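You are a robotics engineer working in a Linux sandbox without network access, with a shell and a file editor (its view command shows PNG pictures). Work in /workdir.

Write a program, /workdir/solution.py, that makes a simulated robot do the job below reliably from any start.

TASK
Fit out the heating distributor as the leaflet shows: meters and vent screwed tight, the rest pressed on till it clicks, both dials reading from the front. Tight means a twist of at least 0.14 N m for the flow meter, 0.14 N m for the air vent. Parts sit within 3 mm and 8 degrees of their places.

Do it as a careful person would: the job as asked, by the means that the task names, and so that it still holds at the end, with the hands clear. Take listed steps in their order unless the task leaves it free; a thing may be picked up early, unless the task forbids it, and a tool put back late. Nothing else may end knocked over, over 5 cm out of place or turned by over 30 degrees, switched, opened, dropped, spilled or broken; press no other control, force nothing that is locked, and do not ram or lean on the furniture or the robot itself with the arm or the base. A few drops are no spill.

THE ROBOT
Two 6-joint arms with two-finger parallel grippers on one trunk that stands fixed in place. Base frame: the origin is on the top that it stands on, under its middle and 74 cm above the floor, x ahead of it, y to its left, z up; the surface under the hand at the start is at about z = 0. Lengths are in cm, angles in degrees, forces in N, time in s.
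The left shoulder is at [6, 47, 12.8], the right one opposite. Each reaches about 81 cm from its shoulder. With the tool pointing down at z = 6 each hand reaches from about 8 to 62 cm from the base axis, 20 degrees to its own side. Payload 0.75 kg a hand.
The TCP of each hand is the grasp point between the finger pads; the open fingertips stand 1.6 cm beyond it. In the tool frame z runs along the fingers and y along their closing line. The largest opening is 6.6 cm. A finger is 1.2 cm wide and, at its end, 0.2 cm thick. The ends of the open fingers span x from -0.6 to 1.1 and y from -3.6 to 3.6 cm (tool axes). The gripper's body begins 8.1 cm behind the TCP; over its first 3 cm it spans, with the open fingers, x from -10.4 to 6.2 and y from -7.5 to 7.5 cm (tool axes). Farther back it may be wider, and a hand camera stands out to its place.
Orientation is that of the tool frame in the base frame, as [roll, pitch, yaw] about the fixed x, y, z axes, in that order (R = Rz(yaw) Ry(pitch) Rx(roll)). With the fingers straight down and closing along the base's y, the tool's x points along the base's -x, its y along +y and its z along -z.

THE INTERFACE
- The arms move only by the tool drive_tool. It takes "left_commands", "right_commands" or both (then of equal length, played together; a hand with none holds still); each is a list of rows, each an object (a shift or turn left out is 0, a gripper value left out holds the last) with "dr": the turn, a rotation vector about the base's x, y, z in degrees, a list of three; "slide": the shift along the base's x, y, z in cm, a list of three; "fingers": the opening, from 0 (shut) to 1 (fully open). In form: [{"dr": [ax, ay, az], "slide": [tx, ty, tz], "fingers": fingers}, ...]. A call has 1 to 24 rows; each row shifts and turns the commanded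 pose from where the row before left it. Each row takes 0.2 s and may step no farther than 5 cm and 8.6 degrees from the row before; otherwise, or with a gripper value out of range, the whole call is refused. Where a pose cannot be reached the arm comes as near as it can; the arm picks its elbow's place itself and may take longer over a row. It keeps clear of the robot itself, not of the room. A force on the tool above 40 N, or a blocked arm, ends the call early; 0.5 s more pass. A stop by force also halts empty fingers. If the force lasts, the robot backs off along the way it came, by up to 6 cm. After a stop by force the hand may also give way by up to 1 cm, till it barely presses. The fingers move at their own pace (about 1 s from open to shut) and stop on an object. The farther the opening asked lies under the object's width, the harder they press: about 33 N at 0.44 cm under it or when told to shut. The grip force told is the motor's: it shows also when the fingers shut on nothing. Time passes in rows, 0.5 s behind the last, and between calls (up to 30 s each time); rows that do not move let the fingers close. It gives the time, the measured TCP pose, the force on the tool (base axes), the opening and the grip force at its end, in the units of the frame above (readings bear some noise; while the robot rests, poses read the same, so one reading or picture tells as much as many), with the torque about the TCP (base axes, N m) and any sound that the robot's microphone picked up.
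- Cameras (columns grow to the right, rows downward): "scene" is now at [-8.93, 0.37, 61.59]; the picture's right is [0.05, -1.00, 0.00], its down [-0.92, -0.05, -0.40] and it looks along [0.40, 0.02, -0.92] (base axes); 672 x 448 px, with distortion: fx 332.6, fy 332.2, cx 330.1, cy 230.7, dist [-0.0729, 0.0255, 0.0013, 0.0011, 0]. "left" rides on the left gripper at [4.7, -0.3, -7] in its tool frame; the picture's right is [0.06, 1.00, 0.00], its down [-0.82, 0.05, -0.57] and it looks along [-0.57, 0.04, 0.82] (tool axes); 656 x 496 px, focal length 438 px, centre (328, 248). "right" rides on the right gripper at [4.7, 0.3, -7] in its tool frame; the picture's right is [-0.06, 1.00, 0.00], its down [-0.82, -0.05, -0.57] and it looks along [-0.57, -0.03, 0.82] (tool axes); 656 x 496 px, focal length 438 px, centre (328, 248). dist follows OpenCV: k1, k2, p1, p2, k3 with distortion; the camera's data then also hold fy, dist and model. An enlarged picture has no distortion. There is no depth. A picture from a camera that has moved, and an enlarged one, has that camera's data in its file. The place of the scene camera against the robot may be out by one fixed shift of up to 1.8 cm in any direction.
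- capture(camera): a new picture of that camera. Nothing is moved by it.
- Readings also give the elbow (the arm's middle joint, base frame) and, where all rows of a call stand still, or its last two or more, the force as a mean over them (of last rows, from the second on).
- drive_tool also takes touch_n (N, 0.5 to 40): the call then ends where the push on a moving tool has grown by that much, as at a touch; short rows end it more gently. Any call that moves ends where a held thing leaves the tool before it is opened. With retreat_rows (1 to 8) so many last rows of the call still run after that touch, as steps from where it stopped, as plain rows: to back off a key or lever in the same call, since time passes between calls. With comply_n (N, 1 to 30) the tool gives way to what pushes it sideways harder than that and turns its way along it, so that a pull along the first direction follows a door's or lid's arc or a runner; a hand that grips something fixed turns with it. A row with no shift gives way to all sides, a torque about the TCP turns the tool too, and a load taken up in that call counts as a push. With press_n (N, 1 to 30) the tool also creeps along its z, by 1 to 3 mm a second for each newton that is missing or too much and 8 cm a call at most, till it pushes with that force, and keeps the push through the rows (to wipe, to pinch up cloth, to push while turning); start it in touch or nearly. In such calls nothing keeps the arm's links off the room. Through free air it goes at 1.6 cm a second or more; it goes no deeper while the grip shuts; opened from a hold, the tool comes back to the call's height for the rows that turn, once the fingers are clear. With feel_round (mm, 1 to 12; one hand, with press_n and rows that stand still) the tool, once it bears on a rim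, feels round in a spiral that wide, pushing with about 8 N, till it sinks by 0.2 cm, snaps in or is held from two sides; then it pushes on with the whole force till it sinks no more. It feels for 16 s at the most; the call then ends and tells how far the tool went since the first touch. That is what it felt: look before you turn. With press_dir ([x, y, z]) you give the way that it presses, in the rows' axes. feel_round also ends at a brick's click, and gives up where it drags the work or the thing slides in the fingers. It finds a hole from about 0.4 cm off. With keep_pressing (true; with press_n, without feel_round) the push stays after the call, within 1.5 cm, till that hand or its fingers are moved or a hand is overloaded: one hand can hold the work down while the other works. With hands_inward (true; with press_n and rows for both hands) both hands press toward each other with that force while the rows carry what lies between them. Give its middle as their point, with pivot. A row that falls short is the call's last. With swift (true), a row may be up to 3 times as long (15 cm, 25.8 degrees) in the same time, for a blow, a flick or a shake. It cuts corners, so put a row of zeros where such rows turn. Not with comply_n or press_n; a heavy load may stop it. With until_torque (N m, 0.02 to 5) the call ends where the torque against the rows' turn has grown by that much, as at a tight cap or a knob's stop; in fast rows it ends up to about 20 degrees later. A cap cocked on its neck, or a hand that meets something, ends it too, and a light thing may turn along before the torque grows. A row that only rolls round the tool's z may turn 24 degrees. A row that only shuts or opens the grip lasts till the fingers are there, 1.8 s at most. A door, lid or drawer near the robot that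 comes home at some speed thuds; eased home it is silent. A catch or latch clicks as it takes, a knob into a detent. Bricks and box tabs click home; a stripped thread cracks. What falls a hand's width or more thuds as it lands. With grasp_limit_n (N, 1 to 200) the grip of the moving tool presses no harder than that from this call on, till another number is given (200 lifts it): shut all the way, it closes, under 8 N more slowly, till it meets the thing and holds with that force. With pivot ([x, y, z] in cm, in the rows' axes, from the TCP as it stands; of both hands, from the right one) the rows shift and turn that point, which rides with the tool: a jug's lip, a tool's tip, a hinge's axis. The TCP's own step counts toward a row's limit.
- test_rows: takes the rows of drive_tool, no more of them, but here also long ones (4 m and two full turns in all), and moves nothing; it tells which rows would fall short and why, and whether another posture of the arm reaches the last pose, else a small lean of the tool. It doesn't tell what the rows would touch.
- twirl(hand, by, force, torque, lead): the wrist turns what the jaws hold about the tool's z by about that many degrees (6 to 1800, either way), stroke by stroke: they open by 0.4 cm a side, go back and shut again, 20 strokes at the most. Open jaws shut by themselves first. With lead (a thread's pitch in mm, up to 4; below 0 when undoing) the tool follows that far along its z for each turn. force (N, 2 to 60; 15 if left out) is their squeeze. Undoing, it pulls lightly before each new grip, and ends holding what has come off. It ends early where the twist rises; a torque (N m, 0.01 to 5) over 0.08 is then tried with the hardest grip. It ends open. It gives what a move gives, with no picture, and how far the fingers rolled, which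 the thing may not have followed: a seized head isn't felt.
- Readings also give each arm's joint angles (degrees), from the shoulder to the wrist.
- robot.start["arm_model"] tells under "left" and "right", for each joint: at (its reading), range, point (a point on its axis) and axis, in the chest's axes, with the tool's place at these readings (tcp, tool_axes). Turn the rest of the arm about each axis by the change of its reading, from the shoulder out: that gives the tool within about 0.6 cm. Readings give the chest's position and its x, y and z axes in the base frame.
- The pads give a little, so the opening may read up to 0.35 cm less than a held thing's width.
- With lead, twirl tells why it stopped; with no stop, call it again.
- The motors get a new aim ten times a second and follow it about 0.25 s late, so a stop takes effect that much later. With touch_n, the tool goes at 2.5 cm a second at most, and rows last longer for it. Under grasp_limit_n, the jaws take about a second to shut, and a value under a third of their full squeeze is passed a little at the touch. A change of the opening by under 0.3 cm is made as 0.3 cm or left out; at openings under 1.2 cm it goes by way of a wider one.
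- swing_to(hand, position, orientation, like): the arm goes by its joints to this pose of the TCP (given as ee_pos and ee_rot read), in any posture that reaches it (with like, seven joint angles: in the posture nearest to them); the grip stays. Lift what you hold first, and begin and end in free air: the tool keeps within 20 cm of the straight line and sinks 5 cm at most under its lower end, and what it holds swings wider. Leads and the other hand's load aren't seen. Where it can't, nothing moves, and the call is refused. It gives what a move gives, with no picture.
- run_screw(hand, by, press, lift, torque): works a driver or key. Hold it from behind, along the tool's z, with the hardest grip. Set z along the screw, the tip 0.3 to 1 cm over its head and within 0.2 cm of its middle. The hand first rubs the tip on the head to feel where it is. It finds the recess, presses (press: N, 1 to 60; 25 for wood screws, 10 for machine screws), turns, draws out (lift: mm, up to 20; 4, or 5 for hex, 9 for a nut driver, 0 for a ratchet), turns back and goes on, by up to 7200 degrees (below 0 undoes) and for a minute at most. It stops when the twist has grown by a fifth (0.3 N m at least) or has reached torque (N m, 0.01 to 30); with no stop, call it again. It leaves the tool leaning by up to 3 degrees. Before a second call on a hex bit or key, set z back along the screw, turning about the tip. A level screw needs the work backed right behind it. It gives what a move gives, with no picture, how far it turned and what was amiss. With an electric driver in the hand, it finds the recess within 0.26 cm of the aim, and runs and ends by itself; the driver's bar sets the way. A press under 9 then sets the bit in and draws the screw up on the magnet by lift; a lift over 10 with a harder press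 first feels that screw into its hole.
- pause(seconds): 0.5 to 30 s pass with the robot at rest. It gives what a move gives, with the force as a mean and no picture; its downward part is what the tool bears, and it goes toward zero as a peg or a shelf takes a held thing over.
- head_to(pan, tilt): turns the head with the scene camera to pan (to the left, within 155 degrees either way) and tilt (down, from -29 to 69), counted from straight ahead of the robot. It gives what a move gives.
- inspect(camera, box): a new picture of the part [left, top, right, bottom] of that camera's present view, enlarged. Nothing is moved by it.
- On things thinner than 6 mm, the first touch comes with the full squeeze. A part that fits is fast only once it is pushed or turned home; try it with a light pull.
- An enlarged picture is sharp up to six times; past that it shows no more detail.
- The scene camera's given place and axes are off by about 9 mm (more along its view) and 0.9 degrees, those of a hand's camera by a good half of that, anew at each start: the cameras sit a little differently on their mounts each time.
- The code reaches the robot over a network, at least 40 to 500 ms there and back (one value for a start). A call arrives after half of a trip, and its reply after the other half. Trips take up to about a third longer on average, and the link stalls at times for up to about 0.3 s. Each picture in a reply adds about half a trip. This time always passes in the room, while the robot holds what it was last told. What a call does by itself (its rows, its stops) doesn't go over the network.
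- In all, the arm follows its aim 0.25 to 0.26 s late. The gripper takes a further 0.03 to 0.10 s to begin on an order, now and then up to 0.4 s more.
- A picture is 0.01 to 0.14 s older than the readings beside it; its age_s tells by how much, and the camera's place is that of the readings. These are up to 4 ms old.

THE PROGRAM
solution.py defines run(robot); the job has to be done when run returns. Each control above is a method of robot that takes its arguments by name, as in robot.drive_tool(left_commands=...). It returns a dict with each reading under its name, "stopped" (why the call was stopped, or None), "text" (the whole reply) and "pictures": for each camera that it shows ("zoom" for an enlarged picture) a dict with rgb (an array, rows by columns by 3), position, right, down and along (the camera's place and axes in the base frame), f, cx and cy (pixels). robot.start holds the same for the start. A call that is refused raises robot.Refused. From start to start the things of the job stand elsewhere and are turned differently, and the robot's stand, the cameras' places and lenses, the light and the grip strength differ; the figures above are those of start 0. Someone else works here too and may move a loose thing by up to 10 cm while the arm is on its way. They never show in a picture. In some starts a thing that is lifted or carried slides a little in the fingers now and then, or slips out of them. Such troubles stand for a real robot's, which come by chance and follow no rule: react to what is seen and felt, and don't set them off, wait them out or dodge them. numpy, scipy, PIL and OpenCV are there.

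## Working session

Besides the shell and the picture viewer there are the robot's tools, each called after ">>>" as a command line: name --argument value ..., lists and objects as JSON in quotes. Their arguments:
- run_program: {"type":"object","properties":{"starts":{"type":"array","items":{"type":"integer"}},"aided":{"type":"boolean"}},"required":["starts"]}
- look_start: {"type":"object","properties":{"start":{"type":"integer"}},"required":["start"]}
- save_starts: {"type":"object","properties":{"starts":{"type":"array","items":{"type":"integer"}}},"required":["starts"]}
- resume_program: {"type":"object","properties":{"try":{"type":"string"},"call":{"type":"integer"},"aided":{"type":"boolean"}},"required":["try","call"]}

Start 0 reads:
time_s: 0.0
left_ee_pos: [26.99, 31.95, 34.66]
left_ee_rot: [179.8, -0.4, 179.9]
left_force: [0.9, -0.4, -0.7]
left_torque: [0.0, -0.03, 0.02]
left_width: 6.6
left_gripper_force: 0.0
left_joint angles: [35.6, -14.6, 0.0, 82.5, 0.1, 112.6, 35.5]
left_elbow: [4.5, 47.98, 43.3]
right_ee_pos: [30.07, -46.97, 32.64]
right_ee_rot: [179.9, -0.4, 179.9]
right_force: [0.6, 0.0, 0.3]
right_torque: [0.01, -0.02, 0.0]
right_width: 6.6
right_gripper_force: 0.1
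right_joint angles: [0.0, -19.2, 0.0, 90.7, 0.1, 108.9, 0.1]
right_elbow: [1.79, -47.01, 43.1]
chest position: [-0.0, -0.01, 12.8]
chest axes: [[1.0, 0.0, 0.0], [0.0, 1.0, 0.0], [0.0, 0.0, 1.0]]
head pan, tilt: [3.0, 66.7]
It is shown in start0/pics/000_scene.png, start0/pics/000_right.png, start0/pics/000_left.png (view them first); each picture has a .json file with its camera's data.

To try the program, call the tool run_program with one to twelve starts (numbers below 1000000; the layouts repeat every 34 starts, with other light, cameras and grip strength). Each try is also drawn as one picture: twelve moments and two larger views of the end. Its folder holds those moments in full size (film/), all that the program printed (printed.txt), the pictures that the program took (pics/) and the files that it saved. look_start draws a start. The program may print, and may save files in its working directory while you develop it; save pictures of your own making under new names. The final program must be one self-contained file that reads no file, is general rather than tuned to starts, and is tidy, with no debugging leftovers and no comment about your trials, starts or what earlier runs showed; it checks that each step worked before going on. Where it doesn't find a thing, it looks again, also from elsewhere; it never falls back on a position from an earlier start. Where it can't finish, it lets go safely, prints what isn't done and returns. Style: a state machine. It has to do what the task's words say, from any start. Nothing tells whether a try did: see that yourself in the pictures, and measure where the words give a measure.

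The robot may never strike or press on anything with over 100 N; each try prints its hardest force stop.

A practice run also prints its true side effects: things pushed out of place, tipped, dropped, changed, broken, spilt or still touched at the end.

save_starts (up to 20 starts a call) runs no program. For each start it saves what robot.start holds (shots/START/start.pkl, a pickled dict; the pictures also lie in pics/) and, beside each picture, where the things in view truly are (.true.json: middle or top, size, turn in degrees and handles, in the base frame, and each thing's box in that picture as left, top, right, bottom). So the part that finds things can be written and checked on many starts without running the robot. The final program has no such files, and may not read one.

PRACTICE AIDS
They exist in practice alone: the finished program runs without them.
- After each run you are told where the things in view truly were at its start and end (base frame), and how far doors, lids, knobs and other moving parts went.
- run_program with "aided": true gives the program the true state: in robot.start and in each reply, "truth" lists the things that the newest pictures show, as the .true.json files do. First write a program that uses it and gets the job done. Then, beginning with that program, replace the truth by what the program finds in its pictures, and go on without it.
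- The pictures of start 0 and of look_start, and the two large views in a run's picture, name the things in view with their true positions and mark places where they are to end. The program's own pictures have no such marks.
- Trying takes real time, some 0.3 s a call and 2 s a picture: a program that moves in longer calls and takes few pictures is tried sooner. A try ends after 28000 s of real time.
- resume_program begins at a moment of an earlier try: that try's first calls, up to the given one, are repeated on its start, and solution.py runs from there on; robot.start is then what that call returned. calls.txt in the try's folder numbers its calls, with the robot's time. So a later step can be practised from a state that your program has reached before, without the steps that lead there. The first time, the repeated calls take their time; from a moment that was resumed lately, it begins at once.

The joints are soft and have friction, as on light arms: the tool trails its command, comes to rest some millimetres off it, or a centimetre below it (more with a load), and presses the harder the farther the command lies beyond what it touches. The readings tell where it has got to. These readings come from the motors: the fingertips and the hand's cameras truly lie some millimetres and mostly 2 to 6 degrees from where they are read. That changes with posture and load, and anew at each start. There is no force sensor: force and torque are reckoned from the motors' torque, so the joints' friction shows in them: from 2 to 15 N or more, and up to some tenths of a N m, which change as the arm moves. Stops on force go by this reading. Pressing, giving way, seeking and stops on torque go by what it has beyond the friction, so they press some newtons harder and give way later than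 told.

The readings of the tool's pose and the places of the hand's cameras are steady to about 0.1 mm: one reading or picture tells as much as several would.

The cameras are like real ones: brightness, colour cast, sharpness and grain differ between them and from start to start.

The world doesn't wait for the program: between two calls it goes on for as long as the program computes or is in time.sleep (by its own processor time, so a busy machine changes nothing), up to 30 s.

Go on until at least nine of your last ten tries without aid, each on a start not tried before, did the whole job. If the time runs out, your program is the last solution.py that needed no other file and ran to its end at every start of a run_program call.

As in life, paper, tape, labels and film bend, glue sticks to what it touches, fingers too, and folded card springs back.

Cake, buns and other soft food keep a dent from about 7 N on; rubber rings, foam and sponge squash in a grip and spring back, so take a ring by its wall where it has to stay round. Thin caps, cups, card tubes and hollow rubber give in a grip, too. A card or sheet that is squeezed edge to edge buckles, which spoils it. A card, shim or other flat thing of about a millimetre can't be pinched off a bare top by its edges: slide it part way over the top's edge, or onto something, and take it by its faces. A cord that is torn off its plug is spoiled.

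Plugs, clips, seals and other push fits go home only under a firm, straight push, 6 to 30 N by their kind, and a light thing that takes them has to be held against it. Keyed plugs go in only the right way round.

```bash
cd /workdir; ls -laR . | head -50; for f in start0/pics/*.json; do echo $f; cat $f; echo; done; nproc; free -g; python3 -V
```

```text
.:
total 16
drwxr-xr-x  4 agent agent 4096 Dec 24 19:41 .
drwxr-xr-x 22 root  root  4096 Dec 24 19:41 ..
drwxr-xr-x  2 agent agent 4096 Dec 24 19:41 pics
drwxr-xr-x  3 agent agent 4096 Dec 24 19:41 start0

./pics:
total 8
drwxr-xr-x 2 agent agent 4096 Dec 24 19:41 .
drwxr-xr-x 4 agent agent 4096 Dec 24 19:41 ..

./start0:
total 12
drwxr-xr-x 3 agent agent 4096 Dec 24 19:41 .
drwxr-xr-x 4 agent agent 4096 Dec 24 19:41 ..
drwxr-xr-x 2 agent agent 4096 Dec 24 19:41 pics

./start0/pics:
total 1252
drwxr-xr-x 2 agent agent   4096 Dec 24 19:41 .
drwxr-xr-x 3 agent agent   4096 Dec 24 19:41 ..
-rw-r--r-- 1 agent agent    194 Jan  1  1970 000_left.json
-rw-r--r-- 1 agent agent 504839 Jan  1  1970 000_left.png
-rw-r--r-- 1 agent agent    196 Jan  1  1970 000_right.json
-rw-r--r-- 1 agent agent 311917 Jan  1  1970 000_right.png
-rw-r--r-- 1 agent agent    272 Jan  1  1970 000_scene.json
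-rw-r--r-- 1 agent agent 435117 Jan  1  1970 000_scene.png
start0/pics/000_left.json
{"position": [22.37, 31.65, 41.69], "right": [-0.0586, 0.9983, 0.0055], "down": [0.821, 0.0452, 0.5692], "along": [0.5679, 0.0378, -0.8222], "f": 437.7, "cx": 328.0, "cy": 248.0, "age_s": 0.105}
start0/pics/000_right.json
{"position": [25.46, -46.74, 39.66], "right": [0.0605, 0.9982, 0.0024], "down": [0.8206, -0.051, 0.5693], "along": [0.5684, -0.0325, -0.8222], "f": 437.7, "cx": 328.0, "cy": 248.0, "age_s": 0.131}
start0/pics/000_scene.json
{"position": [-8.93, 0.37, 61.59], "right": [0.0524, -0.9986, 0.0], "down": [-0.9171, -0.0481, -0.3957], "along": [0.3952, 0.0207, -0.9184], "f": 332.6, "cx": 330.1, "cy": 230.7, "fy": 332.2, "dist": [-0.0729, 0.0255, 0.0013, 0.0011, 0], "model": "radial", "age_s": 0.124}
2
               total        used        free      shared  buff/cache   available
Mem:               3           0           3           0           0           3
Swap:              0           0           0
Python 3.13.15
```

View /workdir/start0/pics/000_scene.png

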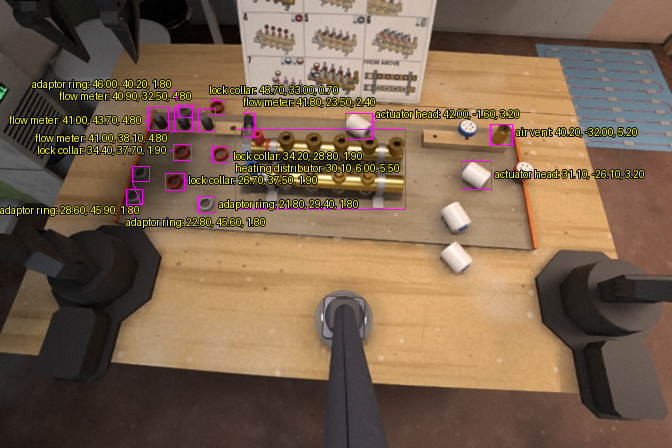

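View /workdir/start0/pics/000_right.png

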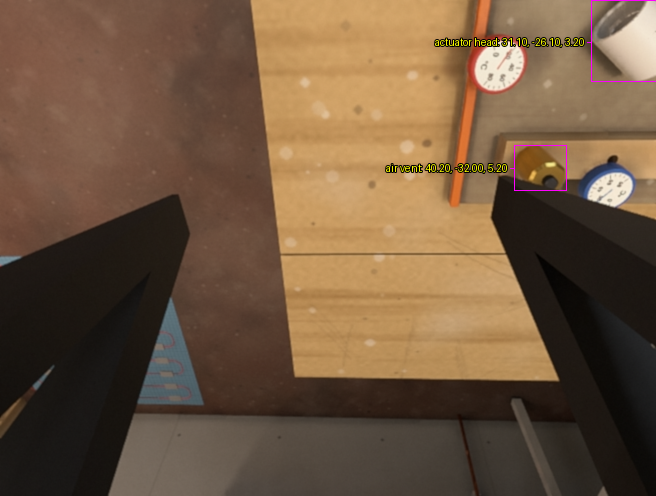

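View /workdir/start0/pics/000_left.png

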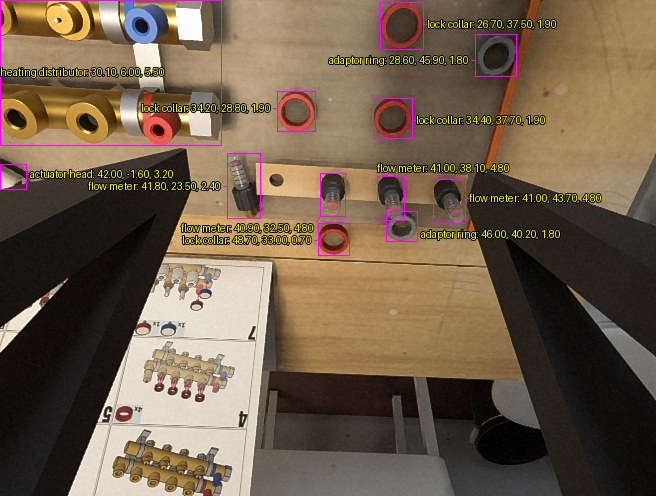

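>>> save_starts --starts '[0,1,2,3,4,5,6,7,8,9,10,11,12,13,14,15,16]'

```text
shots/0: start.pkl, pics/000_scene.true.json, pics/000_right.true.json, pics/000_left.true.json
shots/1: start.pkl, pics/000_scene.true.json, pics/000_right.true.json, pics/000_left.true.json
shots/2: start.pkl, pics/000_scene.true.json, pics/000_right.true.json, pics/000_left.true.json
shots/3: start.pkl, pics/000_scene.true.json, pics/000_right.true.json, pics/000_left.true.json
shots/4: start.pkl, pics/000_scene.true.json, pics/000_right.true.json, pics/000_left.true.json
shots/5: start.pkl, pics/000_scene.true.json, pics/000_right.true.json, pics/000_left.true.json
shots/6: start.pkl, pics/000_scene.true.json, pics/000_right.true.json, pics/000_left.true.json
shots/7: start.pkl, pics/000_scene.true.json, pics/000_right.true.json, pics/000_left.true.json
shots/8: start.pkl, pics/000_scene.true.json, pics/000_right.true.json, pics/000_left.true.json
shots/9: start.pkl, pics/000_scene.true.json, pics/000_right.true.json, pics/000_left.true.json
shots/10: start.pkl, pics/000_scene.true.json, pics/000_right.true.json, pics/000_left.true.json
shots/11: start.pkl, pics/000_scene.true.json, pics/000_right.true.json, pics/000_left.true.json
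shots/12: start.pkl, pics/000_scene.true.json, pics/000_right.true.json, pics/000_left.true.json
shots/13: start.pkl, pics/000_scene.true.json, pics/000_right.true.json, pics/000_left.true.json
shots/14: start.pkl, pics/000_scene.true.json, pics/000_right.true.json, pics/000_left.true.json
shots/15: start.pkl, pics/000_scene.true.json, pics/000_right.true.json, pics/000_left.true.json
shots/16: start.pkl, pics/000_scene.true.json, pics/000_right.true.json, pics/000_left.true.json
```

```bash
cd /workdir; ls -R shots/0; cat shots/0/pics/*scene*.true.json; python3 -c "
import pickle
d=pickle.load(open('shots/0/start.pkl','rb'))
for k,v in d.items():
    if k=='pictures':
        for c,p in v.items(): print(c,{a:(b.shape if a=='rgb' else b) for a,b in p.items()})
    else: print(k,repr(v))
"
```

```text
shots/0:
pics
start.pkl

shots/0/pics:
000_left.json
000_left.png
000_left.true.json
000_right.json
000_right.png
000_right.true.json
000_scene.json
000_scene.png
000_scene.true.json
{"time_s": 0.0, "things": [{"name": "heating distributor", "centre": [30.1, 6.0, 5.5], "size": [32.8, 14.4, 8.6], "yaw": -91.0, "tilt": 0, "foot_top_z": [1.2, 9.8], "box": [235, 129, 405, 209]}, {"name": "flow meter", "centre": [41.0, 43.7, 4.8], "size": [2.4, 2.4, 6.8], "yaw": -91.0, "tilt": 0, "foot_top_z": [1.4, 8.2], "box": [148, 107, 168, 130]}, {"name": "flow meter", "centre": [41.0, 38.1, 4.8], "size": [2.4, 2.4, 6.8], "yaw": -91.0, "tilt": 0, "foot_top_z": [1.4, 8.2], "box": [174, 107, 192, 131]}, {"name": "flow meter", "centre": [40.9, 32.5, 4.8], "size": [2.4, 2.4, 6.8], "yaw": -91.0, "tilt": 0, "foot_top_z": [1.4, 8.2], "box": [198, 108, 215, 131]}, {"name": "flow meter", "centre": [41.8, 23.5, 2.4], "size": [2.4, 2.4, 6.8], "yaw": -156.0, "tilt": 90, "foot_top_z": [1.2, 3.6], "box":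 [243, 113, 254, 137]}, {"name": "air vent", "centre": [40.2, -32.0, 5.2], "size": [2.8, 2.8, 6.0], "yaw": -91.0, "tilt": 0, "foot_top_z": [2.2, 8.2], "box": [490, 124, 512, 145]}, {"name": "lock collar", "centre": [34.2, 28.8, 1.9], "size": [3.2, 3.4, 1.3], "yaw": -91.0, "tilt": 0, "foot_top_z": [1.2, 2.5], "box": [212, 146, 229, 162]}, {"name": "lock collar", "centre": [34.4, 37.7, 1.9], "size": [3.2, 3.4, 1.3], "yaw": -168.0, "tilt": 0, "foot_top_z": [1.2, 2.5], "box": [173, 144, 191, 160]}, {"name": "lock collar", "centre": [48.7, 33.0, 0.7], "size": [3.2, 3.4, 1.3], "yaw": -121.0, "tilt": 0, "foot_top_z": [0.0, 1.3], "box": [209, 100, 225, 114]}, {"name": "lock collar", "centre": [26.7, 37.5, 1.9], "size": [3.2, 3.4, 1.3], "yaw": 94.0, "tilt": 0, "foot_top_z": [1.2, 2.5], "box": [165, 173, 184, 190]}, {"name": "adaptor ring", "centre": [46.0, 40.2, 1.8], "size": [3.0, 3.2, 1.1], "yaw": -30.0, "tilt": 0, "foot_top_z": [1.2, 2.3], "box": [178, 105, 192, 117]}, {"name": "adaptor ring", "centre": [28.6, 45.9, 1.8], "size": [3.0, 3.2, 1.1], "yaw": -29.0, "tilt": 0, "foot_top_z": [1.2, 2.3], "box": [132, 166, 149, 181]}, {"name": "adaptor ring", "centre": [22.8, 45.6, 1.8], "size": [3.0, 3.2, 1.1], "yaw": 105.0, "tilt": 0, "foot_top_z": [1.2, 2.3], "box": [126, 189, 142, 204]}, {"name": "adaptor ring", "centre": [21.8, 29.4, 1.8], "size": [3.0, 3.2, 1.1], "yaw": -26.0, "tilt": 0, "foot_top_z": [1.2, 2.3], "box": [198, 196, 215, 212]}, {"name": "actuator head", "centre": [42.0, -1.6, 3.2], "size": [4.0, 4.0, 5.1], "yaw": 43.0, "tilt": 90, "foot_top_z": [1.2, 5.2], "box": [345, 113, 372, 139]}, {"name": "actuator head", "centre": [31.1, -26.1, 3.2], "size": [4.0, 4.0, 5.1], "yaw": -117.0, "tilt": 90, "foot_top_z": [1.2, 5.2], "box": [461, 161, 491, 189]}]}stopped None
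text 'time_s: 0.0\nleft_ee_pos: [26.99, 31.95, 34.66]\nleft_ee_rot: [179.8, -0.4, 179.9]\nleft_force: [0.9, -0.4, -0.7]\nleft_torque: [0.0, -0.03, 0.02]\nleft_width: 6.6\nleft_gripper_force: 0.0\nleft_joint angles: [35.6, -14.6, 0.0, 82.5, 0.1, 112.6, 35.5]\nleft_elbow: [4.5, 47.98, 43.3]\nright_ee_pos: [30.07, -46.97, 32.64]\nright_ee_rot: [179.9, -0.4, 179.9]\nright_force: [0.6, 0.0, 0.3]\nright_torque: [0.01, -0.02, 0.0]\nright_width: 6.6\nright_gripper_force: 0.1\nright_joint angles: [0.0, -19.2, 0.0, 90.7, 0.1, 108.9, 0.1]\nright_elbow: [1.79, -47.01, 43.1]\nchest position: [-0.0, -0.01, 12.8]\nchest axes: [[1.0, 0.0, 0.0], [0.0, 1.0, 0.0], [0.0, 0.0, 1.0]]\nhead pan, tilt: [3.0, 66.7]'
time_s 0.0
left_ee_pos [26.99, 31.95, 34.66]
left_ee_rot [179.8, -0.4, 179.9]
left_force [0.9, -0.4, -0.7]
left_torque [0.0, -0.03, 0.02]
left_width 6.6
left_gripper_force 0.0
left_joint angles [35.6, -14.6, 0.0, 82.5, 0.1, 112.6, 35.5]
left_elbow [4.5, 47.98, 43.3]
right_ee_pos [30.07, -46.97, 32.64]
right_ee_rot [179.9, -0.4, 179.9]
right_force [0.6, 0.0, 0.3]
right_torque [0.01, -0.02, 0.0]
right_width 6.6
right_gripper_force 0.1
right_joint angles [0.0, -19.2, 0.0, 90.7, 0.1, 108.9, 0.1]
right_elbow [1.79, -47.01, 43.1]
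chest position [-0.0, -0.01, 12.8]
chest axes [[1.0, 0.0, 0.0], [0.0, 1.0, 0.0], [0.0, 0.0, 1.0]]
head pan, tilt [3.0, 66.7]
scene {'position': array([-8.93,  0.37, 61.59]), 'right': array([ 0.0524, -0.9986,  0.    ]), 'down': array([-0.9171, -0.0481, -0.3957]), 'along': array([ 0.3952,  0.0207, -0.9184]), 'f': 332.6, 'cx': 330.1, 'cy': 230.7, 'fy': 332.2, 'dist': array([-0.0729,  0.0255,  0.0013,  0.0011,  0.    ]), 'model': 'radial', 'age_s': 0.124, 'rgb': (448, 672, 3)}
right {'position': array([ 25.46, -46.74,  39.66]), 'right': array([0.0605, 0.9982, 0.0024]), 'down': array([ 0.8206, -0.051 ,  0.5693]), 'along': array([ 0.5684, -0.0325, -0.8222]), 'f': 437.7, 'cx': 328.0, 'cy': 248.0, 'age_s': 0.131, 'rgb': (496, 656, 3)}
left {'position': array([22.37, 31.65, 41.69]), 'right': array([-0.0586,  0.9983,  0.0055]), 'down': array([0.821 , 0.0452, 0.5692]), 'along': array([ 0.5679,  0.0378, -0.8222]), 'f': 437.7, 'cx': 328.0, 'cy': 248.0, 'age_s': 0.105, 'rgb': (496, 656, 3)}
arm_model {'left': {'at': [35.57, -14.57, 0.0, 82.5, 0.1, 112.59, 35.49], 'range': [[-175.0, 175.0], [-104.0, 70.0], [0.0, 0.0], [2.0, 178.0], [-175.0, 175.0], [-105.0, 126.0], [-175.0, 175.0]], 'point': [[6.0, 47.0, -4.8], [6.0, 47.0, 0.0], [6.0, 47.0, 0.0], [4.55, 48.04, 30.54], [19.62, 37.26, 38.05], [27.16, 31.86, 41.81], [27.07, 31.91, 31.33]], 'axis': [[0.0, 0.0, -1.0], [0.5817, 0.8134, 0.0], [0.0, 0.0, 0.0], [0.5817, 0.8134, 0.0], [-0.7538, 0.5391, -0.3757], [0.5823, 0.813, -0.0017], [0.0083, -0.0039, 1.0]], 'slides': [False, False, False, False, False, False, False], 'tcp': [27.0, 31.94, 21.84], 'tool_axes': [[-1.0, 0.0012, 0.0075], [0.0013, 1.0, 0.0039], [-0.0075, 0.0039, -1.0]]}, 'right': {'at': [0.02, -19.18, 0.0, 90.7, 0.1, 108.94, 0.06], 'range': [[-175.0, 175.0], [-104.0, 70.0], [0.0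, 0.0], [2.0, 178.0], [-175.0, 175.0], [-105.0, 126.0], [-175.0, 175.0]], 'point': [[6.0, -47.0, -4.8], [6.0, -47.0, 0.0], [6.0, -47.0, 0.0], [1.77, -47.0, 30.29], [20.74, -46.99, 36.64], [30.22, -46.99, 39.81], [30.14, -46.97, 29.33]], 'axis': [[0.0, 0.0, 1.0], [-0.0004, 1.0, 0.0], [0.0, 0.0, 0.0], [-0.0004, 1.0, 0.0], [0.9484, 0.0004, 0.317], [-0.001, 1.0, 0.0016], [-0.008, 0.0016, -1.0]], 'slides': [False, False, False, False, False, False, False], 'tcp': [30.07, -46.96, 19.83], 'tool_axes': [[-1.0, 0.0009, 0.0073], [0.001, 1.0, 0.0016], [-0.0073, 0.0016, -1.0]]}}
```

```bash
cd /workdir; python3 -c "
from PIL import Image
ims=[Image.open(f'shots/{i}/pics/000_scene.png').crop((80,0,600,290)) for i in range(12)]
W=Image.new('RGB',(520*3,290*4))
for i,im in enumerate(ims): W.paste(im,((i%3)*520,(i//3)*290))
W.save('/tmp/m.png')
"
cat > solution.py <<'E'
from PIL import Image
def run(robot):
    r=robot.head_to(pan=0,tilt=40)
    print(r['text'], list(r['pictures']))
    r=robot.capture(camera='scene')
    print(r['text'])
    for b in ([230,90,440,300],[230,100,340,200],[330,100,440,200],[230,190,340,290],[330,190,440,290]):
        r=robot.inspect(camera='scene',box=b)
        p=r['pictures']['zoom']
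        print(p['rgb'].shape,{k:v for k,v in p.items() if k!='rgb'})
    print(r['text'])
E
```

```text
(no output)
```

View /tmp/m.png

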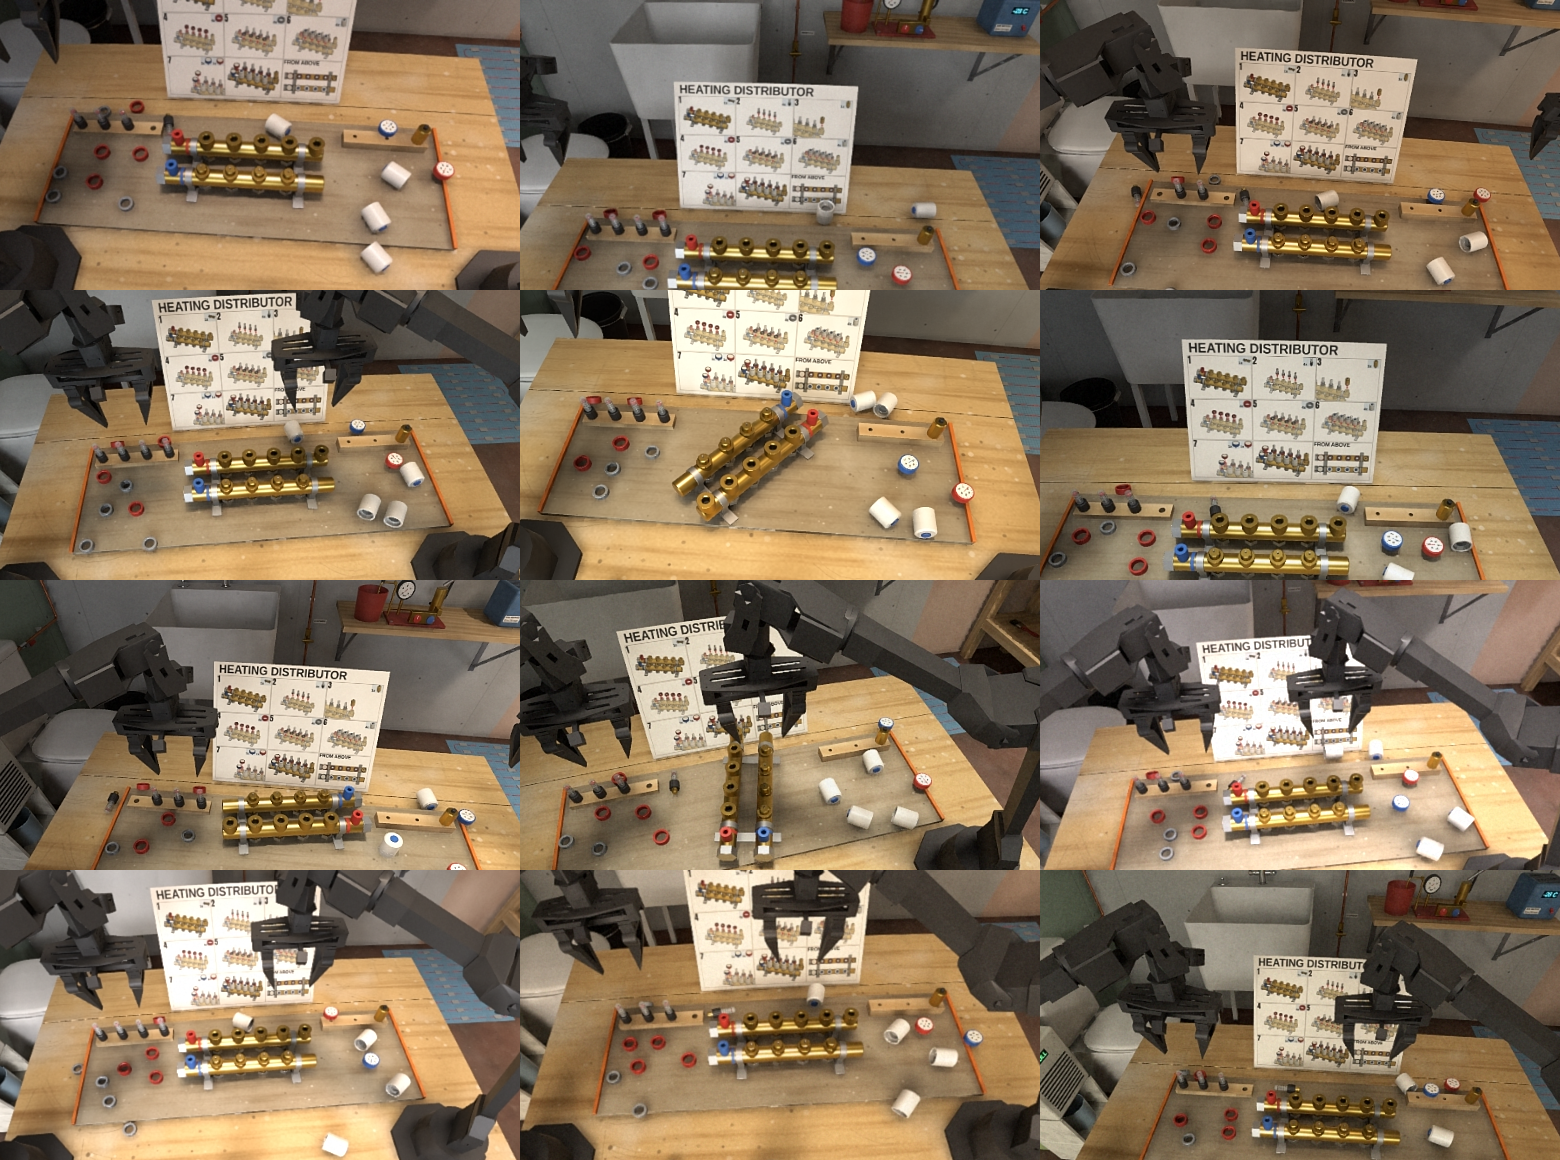

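>>> run_program --starts '[0]' --aided true

```text
start 0: the program ran to its end; ended at 2 s after 7 calls; force stops 0; side effects: none; picture: runs/002_start0/film.png
truly, at the start (base frame, cm): heating distributor middle [30.1, 6.0, 5.5], turned -91.0 degrees; flow meter middle [41.0, 43.7, 4.8], turned -91.0 degrees; flow meter middle [41.0, 38.1, 4.8], turned -91.0 degrees; flow meter middle [40.9, 32.5, 4.8], turned -91.0 degrees; flow meter middle [41.8, 23.5, 2.4], turned -156.0 degrees; air vent middle [40.2, -32.0, 5.2], turned -91.0 degrees; lock collar middle [34.2, 28.8, 1.9], turned -91.0 degrees; lock collar middle [34.4, 37.7, 1.9], turned -168.0 degrees; lock collar middle [48.7, 33.0, 0.7], turned -121.0 degrees; lock collar middle [26.7, 37.5, 1.9], turned 94.0 degrees; adaptor ring middle [46.0, 40.2, 1.8], turned -30.0 degrees; adaptor ring middle [28.6, 45.9, 1.8], turned -29.0 degrees; adaptor ring middle [22.8, 45.6, 1.8], turned 105.0 degrees; adaptor ring middle [21.8, 29.4, 1.8], turned -26.0 degrees; actuator head middle [42.0, -1.6, 3.2], turned 43.0 degrees; actuator head middle [31.1, -26.1, 3.2], turned -117.0 degrees
truly, at the end (base frame, cm): heating distributor middle [30.1, 6.0, 5.5], turned -91.0 degrees; flow meter middle [41.0, 43.7, 4.8], turned -91.0 degrees; flow meter middle [41.0, 38.1, 4.8], turned -91.0 degrees; flow meter middle [40.9, 32.5, 4.8], turned -91.0 degrees; flow meter middle [41.8, 23.5, 2.4], turned -156.0 degrees; air vent middle [40.2, -32.0, 5.2], turned -91.0 degrees; lock collar middle [34.2, 28.8, 1.9], turned -91.0 degrees; lock collar middle [34.4, 37.7, 1.9], turned -168.0 degrees; lock collar middle [48.7, 33.0, 0.7], turned -121.0 degrees; lock collar middle [26.7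, 37.5, 1.9], turned 94.0 degrees; adaptor ring middle [46.0, 40.2, 1.8], turned -30.0 degrees; adaptor ring middle [28.6, 45.9, 1.8], turned -29.0 degrees; adaptor ring middle [22.8, 45.6, 1.8], turned 105.0 degrees; adaptor ring middle [21.8, 29.4, 1.8], turned -26.0 degrees; actuator head middle [42.0, -1.6, 3.2], turned 43.0 degrees; actuator head middle [31.1, -26.1, 3.2], turned -117.0 degrees
time_s: 1.4
left_ee_pos: [26.99, 31.96, 34.65]
left_ee_rot: [179.8, -0.4, 179.9]
left_force: [0.3, -1.3, 2.8]
left_torque: [0.09, -0.02, 0.01]
left_width: 6.6
left_gripper_force: 0.0
left_joint angles: [35.6, -14.6, 0.0, 82.5, 0.1, 112.6, 35.5]
left_elbow: [4.5, 47.98, 43.3]
right_ee_pos: [30.06, -46.97, 32.64]
right_ee_rot: [179.9, -0.4, 179.9]
right_force: [-0.4, 0.6, -1.8]
right_torque: [-0.06, -0.31, -0.03]
right_width: 6.6
right_gripper_force: 0.1
right_joint angles: [0.0, -19.2, 0.0, 90.7, 0.1, 109.0, 0.1]
right_elbow: [1.79, -47.01, 43.1]
chest position: [-0.0, -0.01, 12.8]
chest axes: [[1.0, 0.0, 0.0], [0.0, 1.0, 0.0], [0.0, 0.0, 1.0]]
head pan, tilt: [0.0, 40.0] []
taken
(448, 672, 3) {'position': array([-5.14,  0.  , 65.84]), 'right': array([ 5.e-04, -1.e+00,  0.e+00]), 'down': array([-6.431e-01, -3.000e-04, -7.658e-01]), 'along': array([ 7.658e-01,  4.000e-04, -6.431e-01]), 'f': 696.3, 'cx': 325.7, 'cy': 301.3, 'age_s': 0.11}
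(448, 672, 3) {'position': array([-5.14,  0.  , 65.84]), 'right': array([ 5.e-04, -1.e+00,  0.e+00]), 'down': array([-6.431e-01, -3.000e-04, -7.658e-01]), 'along': array([ 7.658e-01,  4.000e-04, -6.431e-01]), 'f': 1450.9, 'cx': 536.8, 'cy': 582.1, 'age_s': 0.107}
(448, 672, 3) {'position': array([-5.14,  0.  , 65.84]), 'right': array([ 5.e-04, -1.e+00,  0.e+00]), 'down': array([-6.431e-01, -3.000e-04, -7.658e-01]), 'along': array([ 7.658e-01,  4.000e-04, -6.431e-01]), 'f': 1450.9, 'cx': 92.2, 'cy': 582.1, 'age_s': 0.103}
(448, 672, 3) {'position': array([-5.14,  0.  , 65.84]), 'right': array([ 5.e-04, -1.e+00,  0.e+00]), 'down': array([-6.431e-01, -3.000e-04, -7.658e-01]), 'along': array([ 7.658e-01,  4.000e-04, -6.431e-01]), 'f': 1474.8, 'cx': 538.0, 'cy': 182.5, 'age_s': 0.133}
(448, 672, 3) {'position': array([-5.14,  0.  , 65.84]), 'right': array([ 5.e-04, -1.e+00,  0.e+00]), 'down': array([-6.431e-01, -3.000e-04, -7.658e-01]), 'along': array([ 7.658e-01,  4.000e-04, -6.431e-01]), 'f': 1474.8, 'cx': 90.3, 'cy': 182.5, 'age_s': 0.13}
4.43 times; it has an f, cx and cy of its own
```

```bash
cd /workdir; ls runs/002_start0 runs/002_start0/pics; cat runs/002_start0/calls.txt; python3 -c "
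from PIL import Image
import glob
fs=sorted(glob.glob('runs/002_start0/pics/*zoom*.png'))
print(fs)
ims=[Image.open(f) for f in fs[1:]]
W=Image.new('RGB',(672*2,448*2))
for i,im in enumerate(ims): W.paste(im,((i%2)*672,(i//2)*448))
W.save('/tmp/m.png')
"
```

```text
runs/002_start0:
calls.txt
film
film.png
pics
printed.txt
solution.py

runs/002_start0/pics:
000_left.json
000_left.png
000_right.json
000_right.png
000_scene.json
000_scene.png
002_scene.json
002_scene.png
003_zoom.json
003_zoom.png
004_zoom.json
004_zoom.png
005_zoom.json
005_zoom.png
006_zoom.json
006_zoom.png
007_zoom.json
007_zoom.png
1 1.4 s head_to
2 1.5 s capture
3 1.6 s inspect
4 1.8 s inspect
5 1.9 s inspect
6 2.0 s inspect
7 2.1 s inspect
['runs/002_start0/pics/003_zoom.png', 'runs/002_start0/pics/004_zoom.png', 'runs/002_start0/pics/005_zoom.png', 'runs/002_start0/pics/006_zoom.png', 'runs/002_start0/pics/007_zoom.png']
```

View /tmp/m.png

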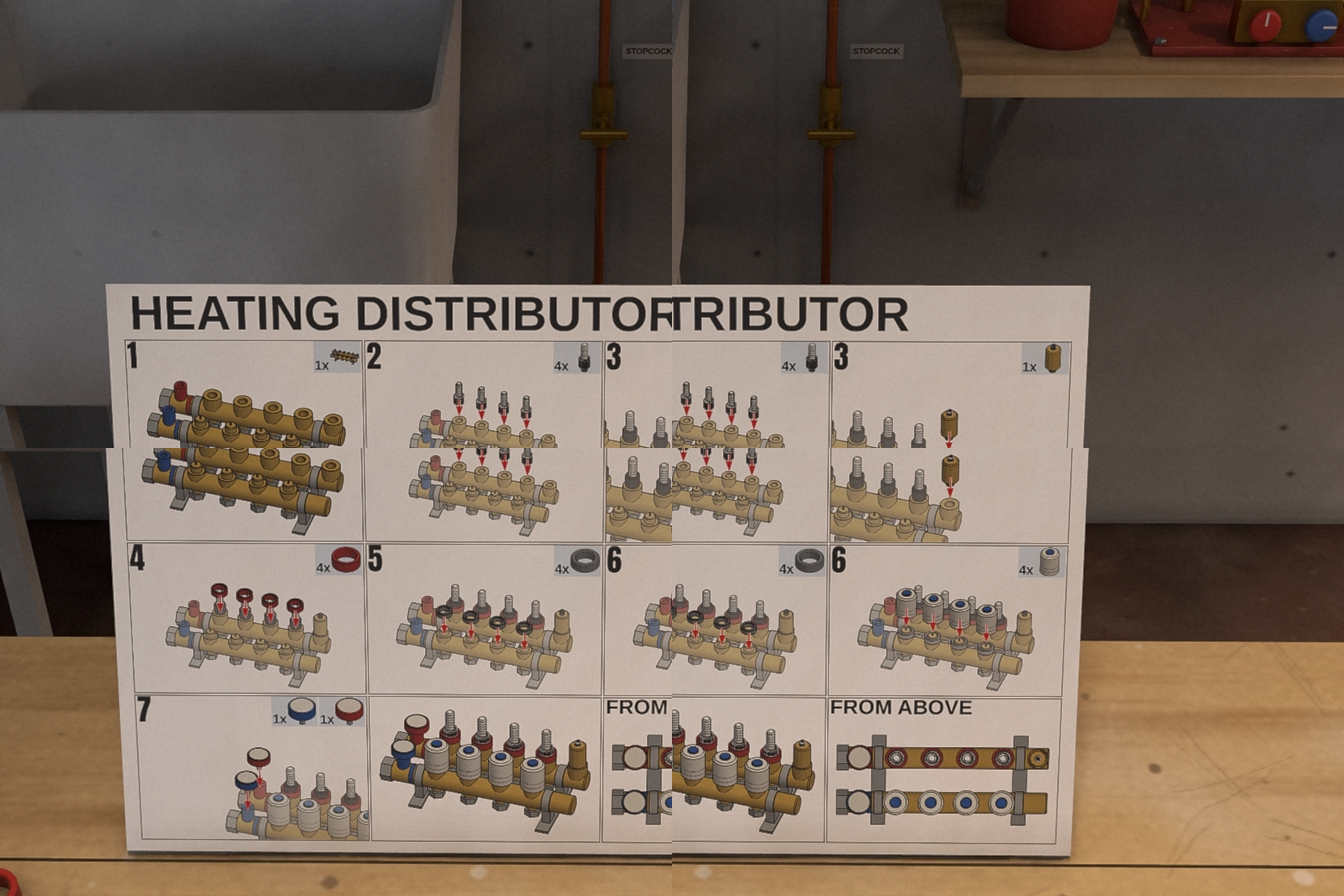

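```bash
cd /workdir; cat > /tmp/t.py <<'E'
import json,glob,pickle
for i in range(17):
    T={}
    for c in ('scene','left','right'):
        for t in json.load(open(f'shots/{i}/pics/000_{c}.true.json'))['things']:
            T[(t['name'],tuple(t['centre']))]=t
    s=pickle.load(open(f'shots/{i}/start.pkl','rb'))
    o=f"{i}: "
    for (n,c),t in sorted(T.items()):
        if n.startswith('heat'): o+=f"D{list(c)} {t['yaw']:.0f} "
        elif n.startswith('flow') and t['tilt']: o+=f"FL({c[0]:.0f},{c[1]:.0f},{c[2]},y{t['yaw']:.0f}) "
        elif n.startswith('act'): o+=f"A({c[0]:.0f},{c[1]:.0f},{c[2]},t{t['tilt']:.0f}) "
        elif n.startswith('air'): o+=f"V({c[0]:.0f},{c[1]:.0f},{c[2]},t{t['tilt']:.0f}) "
        elif n.split()[0] in ('lock','adaptor','flow'):
            if t['tilt']: o+=f"{n} tilt {t['tilt']} "
        else: o+=f"{n}{c} "
    print(o,len(T))
    print('    sh',s['arm_model']['left']['point'][0],s['arm_model']['right']['point'][0],s['chest position'])
E
python3 /tmp/t.py | grep -v '    sh'; python3 /tmp/t.py | grep '    sh' | sort | uniq -c
```

```text
0: A(31,-26,3.2,t90) A(42,-2,3.2,t90) V(40,-32,5.2,t0) FL(42,24,2.4,y-156) D[30.1, 6.0, 5.5] -91  16
1: A(50,-10,2.6,t180) A(53,-35,2.0,t90) V(42,-32,5.2,t0) D[31.5, 5.6, 5.5] -90 lock collar tilt 23 lock collar tilt 23  16
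2: A(34,-42,3.2,t90) A(43,-8,3.2,t90) adaptor ring tilt 32 V(42,-42,5.2,t0) FL(42,12,2.4,y-74) FL(42,40,1.2,y115) D[31.5, -4.4, 5.5] -90 lock collar tilt 40  16
3: A(31,-43,3.2,t90) A(46,-16,3.2,t90) V(42,-43,5.2,t0) D[31.5, -5.4, 5.5] -90 lock collar tilt 40  16
4: A(51,-23,2.0,t90) A(52,-18,2.0,t90) V(42,-32,5.2,t0) D[32.3, 5.9, 5.5] 139 lock collar tilt 36 lock collar tilt 35  16
5: A(36,-35,3.2,t90) A(44,-12,3.2,t90) adaptor ring tilt 25 V(41,-32,5.2,t0) FL(43,16,2.4,y-76) D[30.9, 5.9, 5.5] -91 lock collar tilt 24  16
6: A(34,-28,3.8,t0) A(50,-41,2.0,t91) V(42,-42,5.2,t0) FL(42,41,1.2,y88) D[38.8, -5.7, 5.5] 99 lock collar tilt 37 lock collar tilt 33  16
7: A(30,-24,3.2,t90) A(36,-38,3.2,t90) V(42,-42,5.2,t0) FL(42,11,2.4,y-6) D[33.2, -6.0, 5.5] -14  16
8: A(50,-29,2.0,t90) A(51,-17,2.0,t90) V(42,-42,5.2,t0) FL(42,10,2.4,y-130) D[31.5, -4.4, 5.5] -90 lock collar tilt 30  16
9: A(35,-37,3.2,t90) A(44,-4,3.2,t90) V(42,-42,5.2,t0) D[31.5, -4.4, 5.5] -90 lock collar tilt 33  16
10: A(34,-31,3.2,t90) A(46,-13,3.2,t90) adaptor ring tilt 53 V(42,-42,5.2,t0) FL(43,10,2.4,y-170) D[31.5, -4.4, 5.5] -90  16
11: A(31,-32,3.2,t90) A(47,-26,3.2,t92) adaptor ring tilt 35 adaptor ring tilt 37 V(42,-42,5.2,t0) FL(43,6,2.4,y178) D[31.5, -4.4, 5.5] -90  16
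12: A(24,-32,3.2,t90) A(26,-44,3.2,t90) A(51,-24,2.0,t90) adaptor ring tilt 26 D[36.1, -3.5, 5.5] -91 lock collar tilt 43 lock collar tilt 32  16
13: A(36,-38,3.2,t90) A(45,-19,3.2,t90) V(42,-42,5.2,t0) D[31.5, -4.4, 5.5] -90 lock collar tilt 33 lock collar tilt 31  16
14: A(36,-44,3.2,t90) A(45,-9,3.2,t90) adaptor ring tilt 41 V(42,-42,5.2,t0) FL(39,43,1.2,y-74) FL(42,13,2.4,y66) D[31.5, -4.4, 5.5] -90 lock collar tilt 37  16
15: A(36,-44,3.2,t90) A(43,-12,3.2,t90) adaptor ring tilt 43 V(42,-42,5.2,t0) FL(43,12,2.4,y-33) D[31.5, -4.4, 5.5] -90 lock collar tilt 36  16
16: A(32,-37,3.2,t90) A(46,-19,3.2,t90) V(42,-42,5.2,t0) FL(42,41,1.7,y-27) D[31.5, -4.4, 5.5] -90 lock collar tilt 43 lock collar tilt 35  16
      1     sh [6.0, 47.0, -4.8] [6.0, -47.0, -4.8] [-0.0, -0.01, 12.8]
      1     sh [6.0, 47.0, -4.8] [6.0, -47.0, -4.8] [-0.0, 0.0, 12.79]
      1     sh [6.0, 47.0, -4.8] [6.0, -47.0, -4.8] [-0.0, 0.01, 12.8]
      1     sh [6.0, 47.0, -4.8] [6.0, -47.0, -4.8] [-0.01, -0.01, 12.8]
      1     sh [6.0, 47.0, -4.8] [6.0, -47.0, -4.8] [-0.01, -0.02, 12.81]
      1     sh [6.0, 47.0, -4.8] [6.0, -47.0, -4.8] [-0.02, 0.0, 12.81]
      1     sh [6.0, 47.0, -4.8] [6.0, -47.0, -4.8] [0.0, -0.0, 12.83]
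      2     sh [6.0, 47.0, -4.8] [6.0, -47.0, -4.8] [0.0, 0.01, 12.8]
      1     sh [6.0, 47.0, -4.8] [6.0, -47.0, -4.8] [0.01, -0.0, 12.78]
      1     sh [6.0, 47.0, -4.8] [6.0, -47.0, -4.8] [0.01, -0.01, 12.78]
      1     sh [6.0, 47.0, -4.8] [6.0, -47.0, -4.8] [0.01, -0.01, 12.8]
      1     sh [6.0, 47.0, -4.8] [6.0, -47.0, -4.8] [0.01, -0.03, 12.78]
      1     sh [6.0, 47.0, -4.8] [6.0, -47.0, -4.8] [0.01, 0.01, 12.79]
      1     sh [6.0, 47.0, -4.8] [6.0, -47.0, -4.8] [0.01, 0.01, 12.81]
      1     sh [6.0, 47.0, -4.8] [6.0, -47.0, -4.8] [0.02, -0.0, 12.79]
      1     sh [6.0, 47.0, -4.8] [6.0, -47.0, -4.8] [0.04, -0.01, 12.78]
```

>>> look_start --start 4

```text
time_s: 0.0
left_ee_pos: [28.48, 30.74, 35.15]
left_ee_rot: [179.6, -0.4, 179.9]
left_force: [0.5, -0.1, 0.4]
left_torque: [-0.01, -0.02, 0.0]
left_width: 6.6
left_gripper_force: 0.0
left_joint angles: [36.0, -10.6, 0.0, 77.6, -0.1, 113.6, 35.9]
left_elbow: [6.29, 46.8, 43.4]
right_ee_pos: [30.03, -46.98, 32.64]
right_ee_rot: [179.9, -0.4, 180.0]
right_force: [1.0, -0.1, 0.5]
right_torque: [0.02, -0.01, 0.03]
right_width: 6.6
right_gripper_force: 0.0
right_joint angles: [0.0, -19.2, 0.0, 90.7, 0.1, 109.0, -0.1]
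right_elbow: [1.7, -46.99, 43.1]
chest position: [0.0, 0.01, 12.8]
chest axes: [[1.0, 0.0, 0.0], [0.0, 1.0, 0.0], [0.0, 0.0, 1.0]]
head pan, tilt: [3.2, 64.5]
pictures: runs/003_start4/pics/000_scene.png, runs/003_start4/pics/000_right.png, runs/003_start4/pics/000_left.png
```

```bash
cd /workdir; cat > solution.py <<'E'
import numpy as np, json, pickle
def proj(p,X):
    d=np.array(X)-p['position']; z=d@p['along']
    return p['cx']+p['f']*(d@p['right'])/z, p['cy']+p['f']*(d@p['down'])/z
def run(robot):
    r=robot.head_to(pan=0,tilt=58)
    r=robot.capture(camera='scene'); p=r['pictures']['scene']
    print(json.dumps(r['truth'])[:300])
    D=[t for t in r['truth'] if t['name'].startswith('heat')][0]['centre']
    out=[]
    for X in ([D[0],D[1]+9,6],[D[0],D[1]-9,6],[42,D[1]+32,3],[30,D[1]+32,2],[42,D[1]-30,3],[30,D[1]-33,3]):
        u,v=proj(p,X)
        r=robot.inspect(camera='scene',box=[int(u-60),int(v-40),int(u+60),int(v+40)])
        print([ (t['name'],t['centre'],t['size'],t['yaw'],t['tilt'],t.get('handles')) for t in r['truth']])
E
```

```text
(no output)
```

>>> run_program --starts '[1]' --aided true

```text
start 1: the program ran to its end; ended at 5 s after 8 calls; force stops 0; side effects: none; picture: runs/004_start1/film.png
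truly, at the start (base frame, cm): heating distributor middle [31.5, 5.6, 5.5], turned -90.0 degrees; flow meter middle [42.0, 43.5, 4.8], turned -90.0 degrees; flow meter middle [42.0, 37.9, 4.8], turned -90.0 degrees; flow meter middle [42.0, 32.3, 4.8], turned -90.0 degrees; flow meter middle [42.0, 26.7, 4.8], turned -90.0 degrees; air vent middle [42.0, -32.2, 5.2], turned -90.0 degrees; lock collar middle [34.3, 28.6, 1.9], turned -94.0 degrees; lock collar middle [48.8, 42.9, 1.2], turned -47.0 degrees; lock collar middle [48.8, 30.4, 1.2], turned -18.0 degrees; lock collar middle [35.9, 44.9, 1.9], turned 69.0 degrees; adaptor ring middle [32.4, 34.1, 1.8], turned 13.0 degrees; adaptor ring middle [28.9, 27.3, 1.8], turned 3.0 degrees; adaptor ring middle [12.7, 35.2, 0.6], turned 75.0 degrees; adaptor ring middle [19.7, 43.1, 1.8], turned -130.0 degrees; actuator head middle [50.3, -10.4, 2.6], turned 30.0 degrees; actuator head middle [53.1, -35.4, 2.0], turned 4.0 degrees
truly, at the end (base frame, cm): heating distributor middle [31.5, 5.6, 5.5], turned -90.0 degrees; flow meter middle [42.0, 43.5, 4.8], turned -90.0 degrees; flow meter middle [42.0, 37.9, 4.8], turned -90.0 degrees; flow meter middle [42.0, 32.3, 4.8], turned -90.0 degrees; flow meter middle [42.0, 26.7, 4.8], turned -90.0 degrees; air vent middle [42.0, -32.2, 5.2], turned -90.0 degrees; lock collar middle [34.3, 28.6, 1.9], turned -94.0 degrees; lock collar middle [48.8, 42.9, 1.2], turned -47.0 degrees; lock collar middle [48.8, 30.4, 1.2], turned -18.0 degrees; lock collar middle [35.9, 44.9, 1.9], turned 69.0 degrees; adaptor ring middle [32.4, 34.1, 1.8], turned 13.0 degrees; adaptor ring middle [28.9, 27.3, 1.8], turned 3.0 degrees; adaptor ring middle [12.7, 35.2, 0.6], turned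 75.0 degrees; adaptor ring middle [19.7, 43.1, 1.8], turned -130.0 degrees; actuator head middle [50.3, -10.4, 2.6], turned 30.0 degrees; actuator head middle [53.1, -35.4, 2.0], turned 4.0 degrees
 [12.7, 35.2, 0.6], [3.0, 3.2, 1.1], 75.0, 0, None), ('adaptor ring', [19.7, 43.1, 1.8], [3.0, 3.2, 1.1], -130.0, 0, None), ('actuator head', [50.3, -10.4, 2.6], [4.0, 4.0, 5.1], 30.0, 180, None), ('actuator head', [53.1, -35.4, 2.0], [4.0, 4.0, 5.1], 4.0, 90, None)]
[('heating distributor', [31.5, 5.6, 5.5], [32.8, 14.4, 8.6], -90.0, 0, None), ('flow meter', [42.0, 43.5, 4.8], [2.4, 2.4, 6.8], -90.0, 0, None), ('flow meter', [42.0, 37.9, 4.8], [2.4, 2.4, 6.8], -90.0, 0, None), ('flow meter', [42.0, 32.3, 4.8], [2.4, 2.4, 6.8], -90.0, 0, None), ('flow meter', [42.0, 26.7, 4.8], [2.4, 2.4, 6.8], -90.0, 0, None), ('air vent', [42.0, -32.2, 5.2], [2.8, 2.8, 6.0], -90.0, 0, None), ('lock collar', [34.3, 28.6, 1.9], [3.2, 3.4, 1.3], -94.0, 0, None), ('lock collar', [48.8, 42.9, 1.2], [3.2, 3.4, 1.3], -47.0, 23, None), ('lock collar', [48.8, 30.4, 1.2], [3.2, 3.4, 1.3], -18.0, 23, None), ('lock collar', [35.9, 44.9, 1.9], [3.2, 3.4, 1.3], 69.0, 0, None), ('adaptor ring', [32.4, 34.1, 1.8], [3.0, 3.2, 1.1], 13.0, 0, None), ('adaptor ring', [28.9, 27.3, 1.8], [3.0, 3.2, 1.1], 3.0, 0, None), ('adaptor ring', [12.7, 35.2, 0.6], [3.0, 3.2, 1.1], 75.0, 0, None), ('adaptor ring', [19.7, 43.1, 1.8], [3.0, 3.2, 1.1], -130.0, 0, None), ('actuator head', [50.3, -10.4, 2.6], [4.0, 4.0, 5.1], 30.0, 180, None), ('actuator head', [53.1, -35.4, 2.0], [4.0, 4.0, 5.1], 4.0, 90, None)]
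[('heating distributor', [31.5, 5.6, 5.5], [32.8, 14.4, 8.6], -90.0, 0, None), ('flow meter', [42.0, 43.5, 4.8], [2.4, 2.4, 6.8], -90.0, 0, None), ('flow meter', [42.0, 37.9, 4.8], [2.4, 2.4, 6.8], -90.0, 0, None), ('flow meter', [42.0, 32.3, 4.8], [2.4, 2.4, 6.8], -90.0, 0, None), ('flow meter', [42.0, 26.7, 4.8], [2.4, 2.4, 6.8], -90.0, 0, None), ('air vent', [42.0, -32.2, 5.2], [2.8, 2.8, 6.0], -90.0, 0, None), ('lock collar', [34.3, 28.6, 1.9], [3.2, 3.4, 1.3], -94.0, 0, None), ('lock collar', [48.8, 42.9, 1.2], [3.2, 3.4, 1.3], -47.0, 23, None), ('lock collar', [48.8, 30.4, 1.2], [3.2, 3.4, 1.3], -18.0, 23, None), ('lock collar', [35.9, 44.9, 1.9], [3.2, 3.4, 1.3], 69.0, 0, None), ('adaptor ring', [32.4, 34.1, 1.8], [3.0, 3.2, 1.1], 13.0, 0, None), ('adaptor ring', [28.9, 27.3, 1.8], [3.0, 3.2, 1.1], 3.0, 0, None), ('adaptor ring', [12.7, 35.2, 0.6], [3.0, 3.2, 1.1], 75.0, 0, None), ('adaptor ring', [19.7, 43.1, 1.8], [3.0, 3.2, 1.1], -130.0, 0, None), ('actuator head', [50.3, -10.4, 2.6], [4.0, 4.0, 5.1], 30.0, 180, None), ('actuator head', [53.1, -35.4, 2.0], [4.0, 4.0, 5.1], 4.0, 90, None)]
```

```bash
cd /workdir; cat > mont.py <<'E'
import sys
from PIL import Image
def mont(fs,cols,out='/tmp/m.png',scale=1.0):
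    ims=[Image.open(f).convert('RGB') if isinstance(f,str) else Image.fromarray(f) for f in fs]
    ims=[im.resize((int(im.width*scale),int(im.height*scale)),Image.LANCZOS) for im in ims]
    w=max(i.width for i in ims);h=max(i.height for i in ims)
    W=Image.new('RGB',(w*cols,h*((len(ims)+cols-1)//cols)))
    for i,im in enumerate(ims): W.paste(im,((i%cols)*w,(i//cols)*h))
    W.save(out)
if __name__=='__main__':
    mont(sys.argv[3:],int(sys.argv[1]),scale=float(sys.argv[2]))
E
d=$(ls -d runs/*|tail -1); python3 mont.py 2 1 $d/pics/*zoom.png
```

```text
(no output)
```

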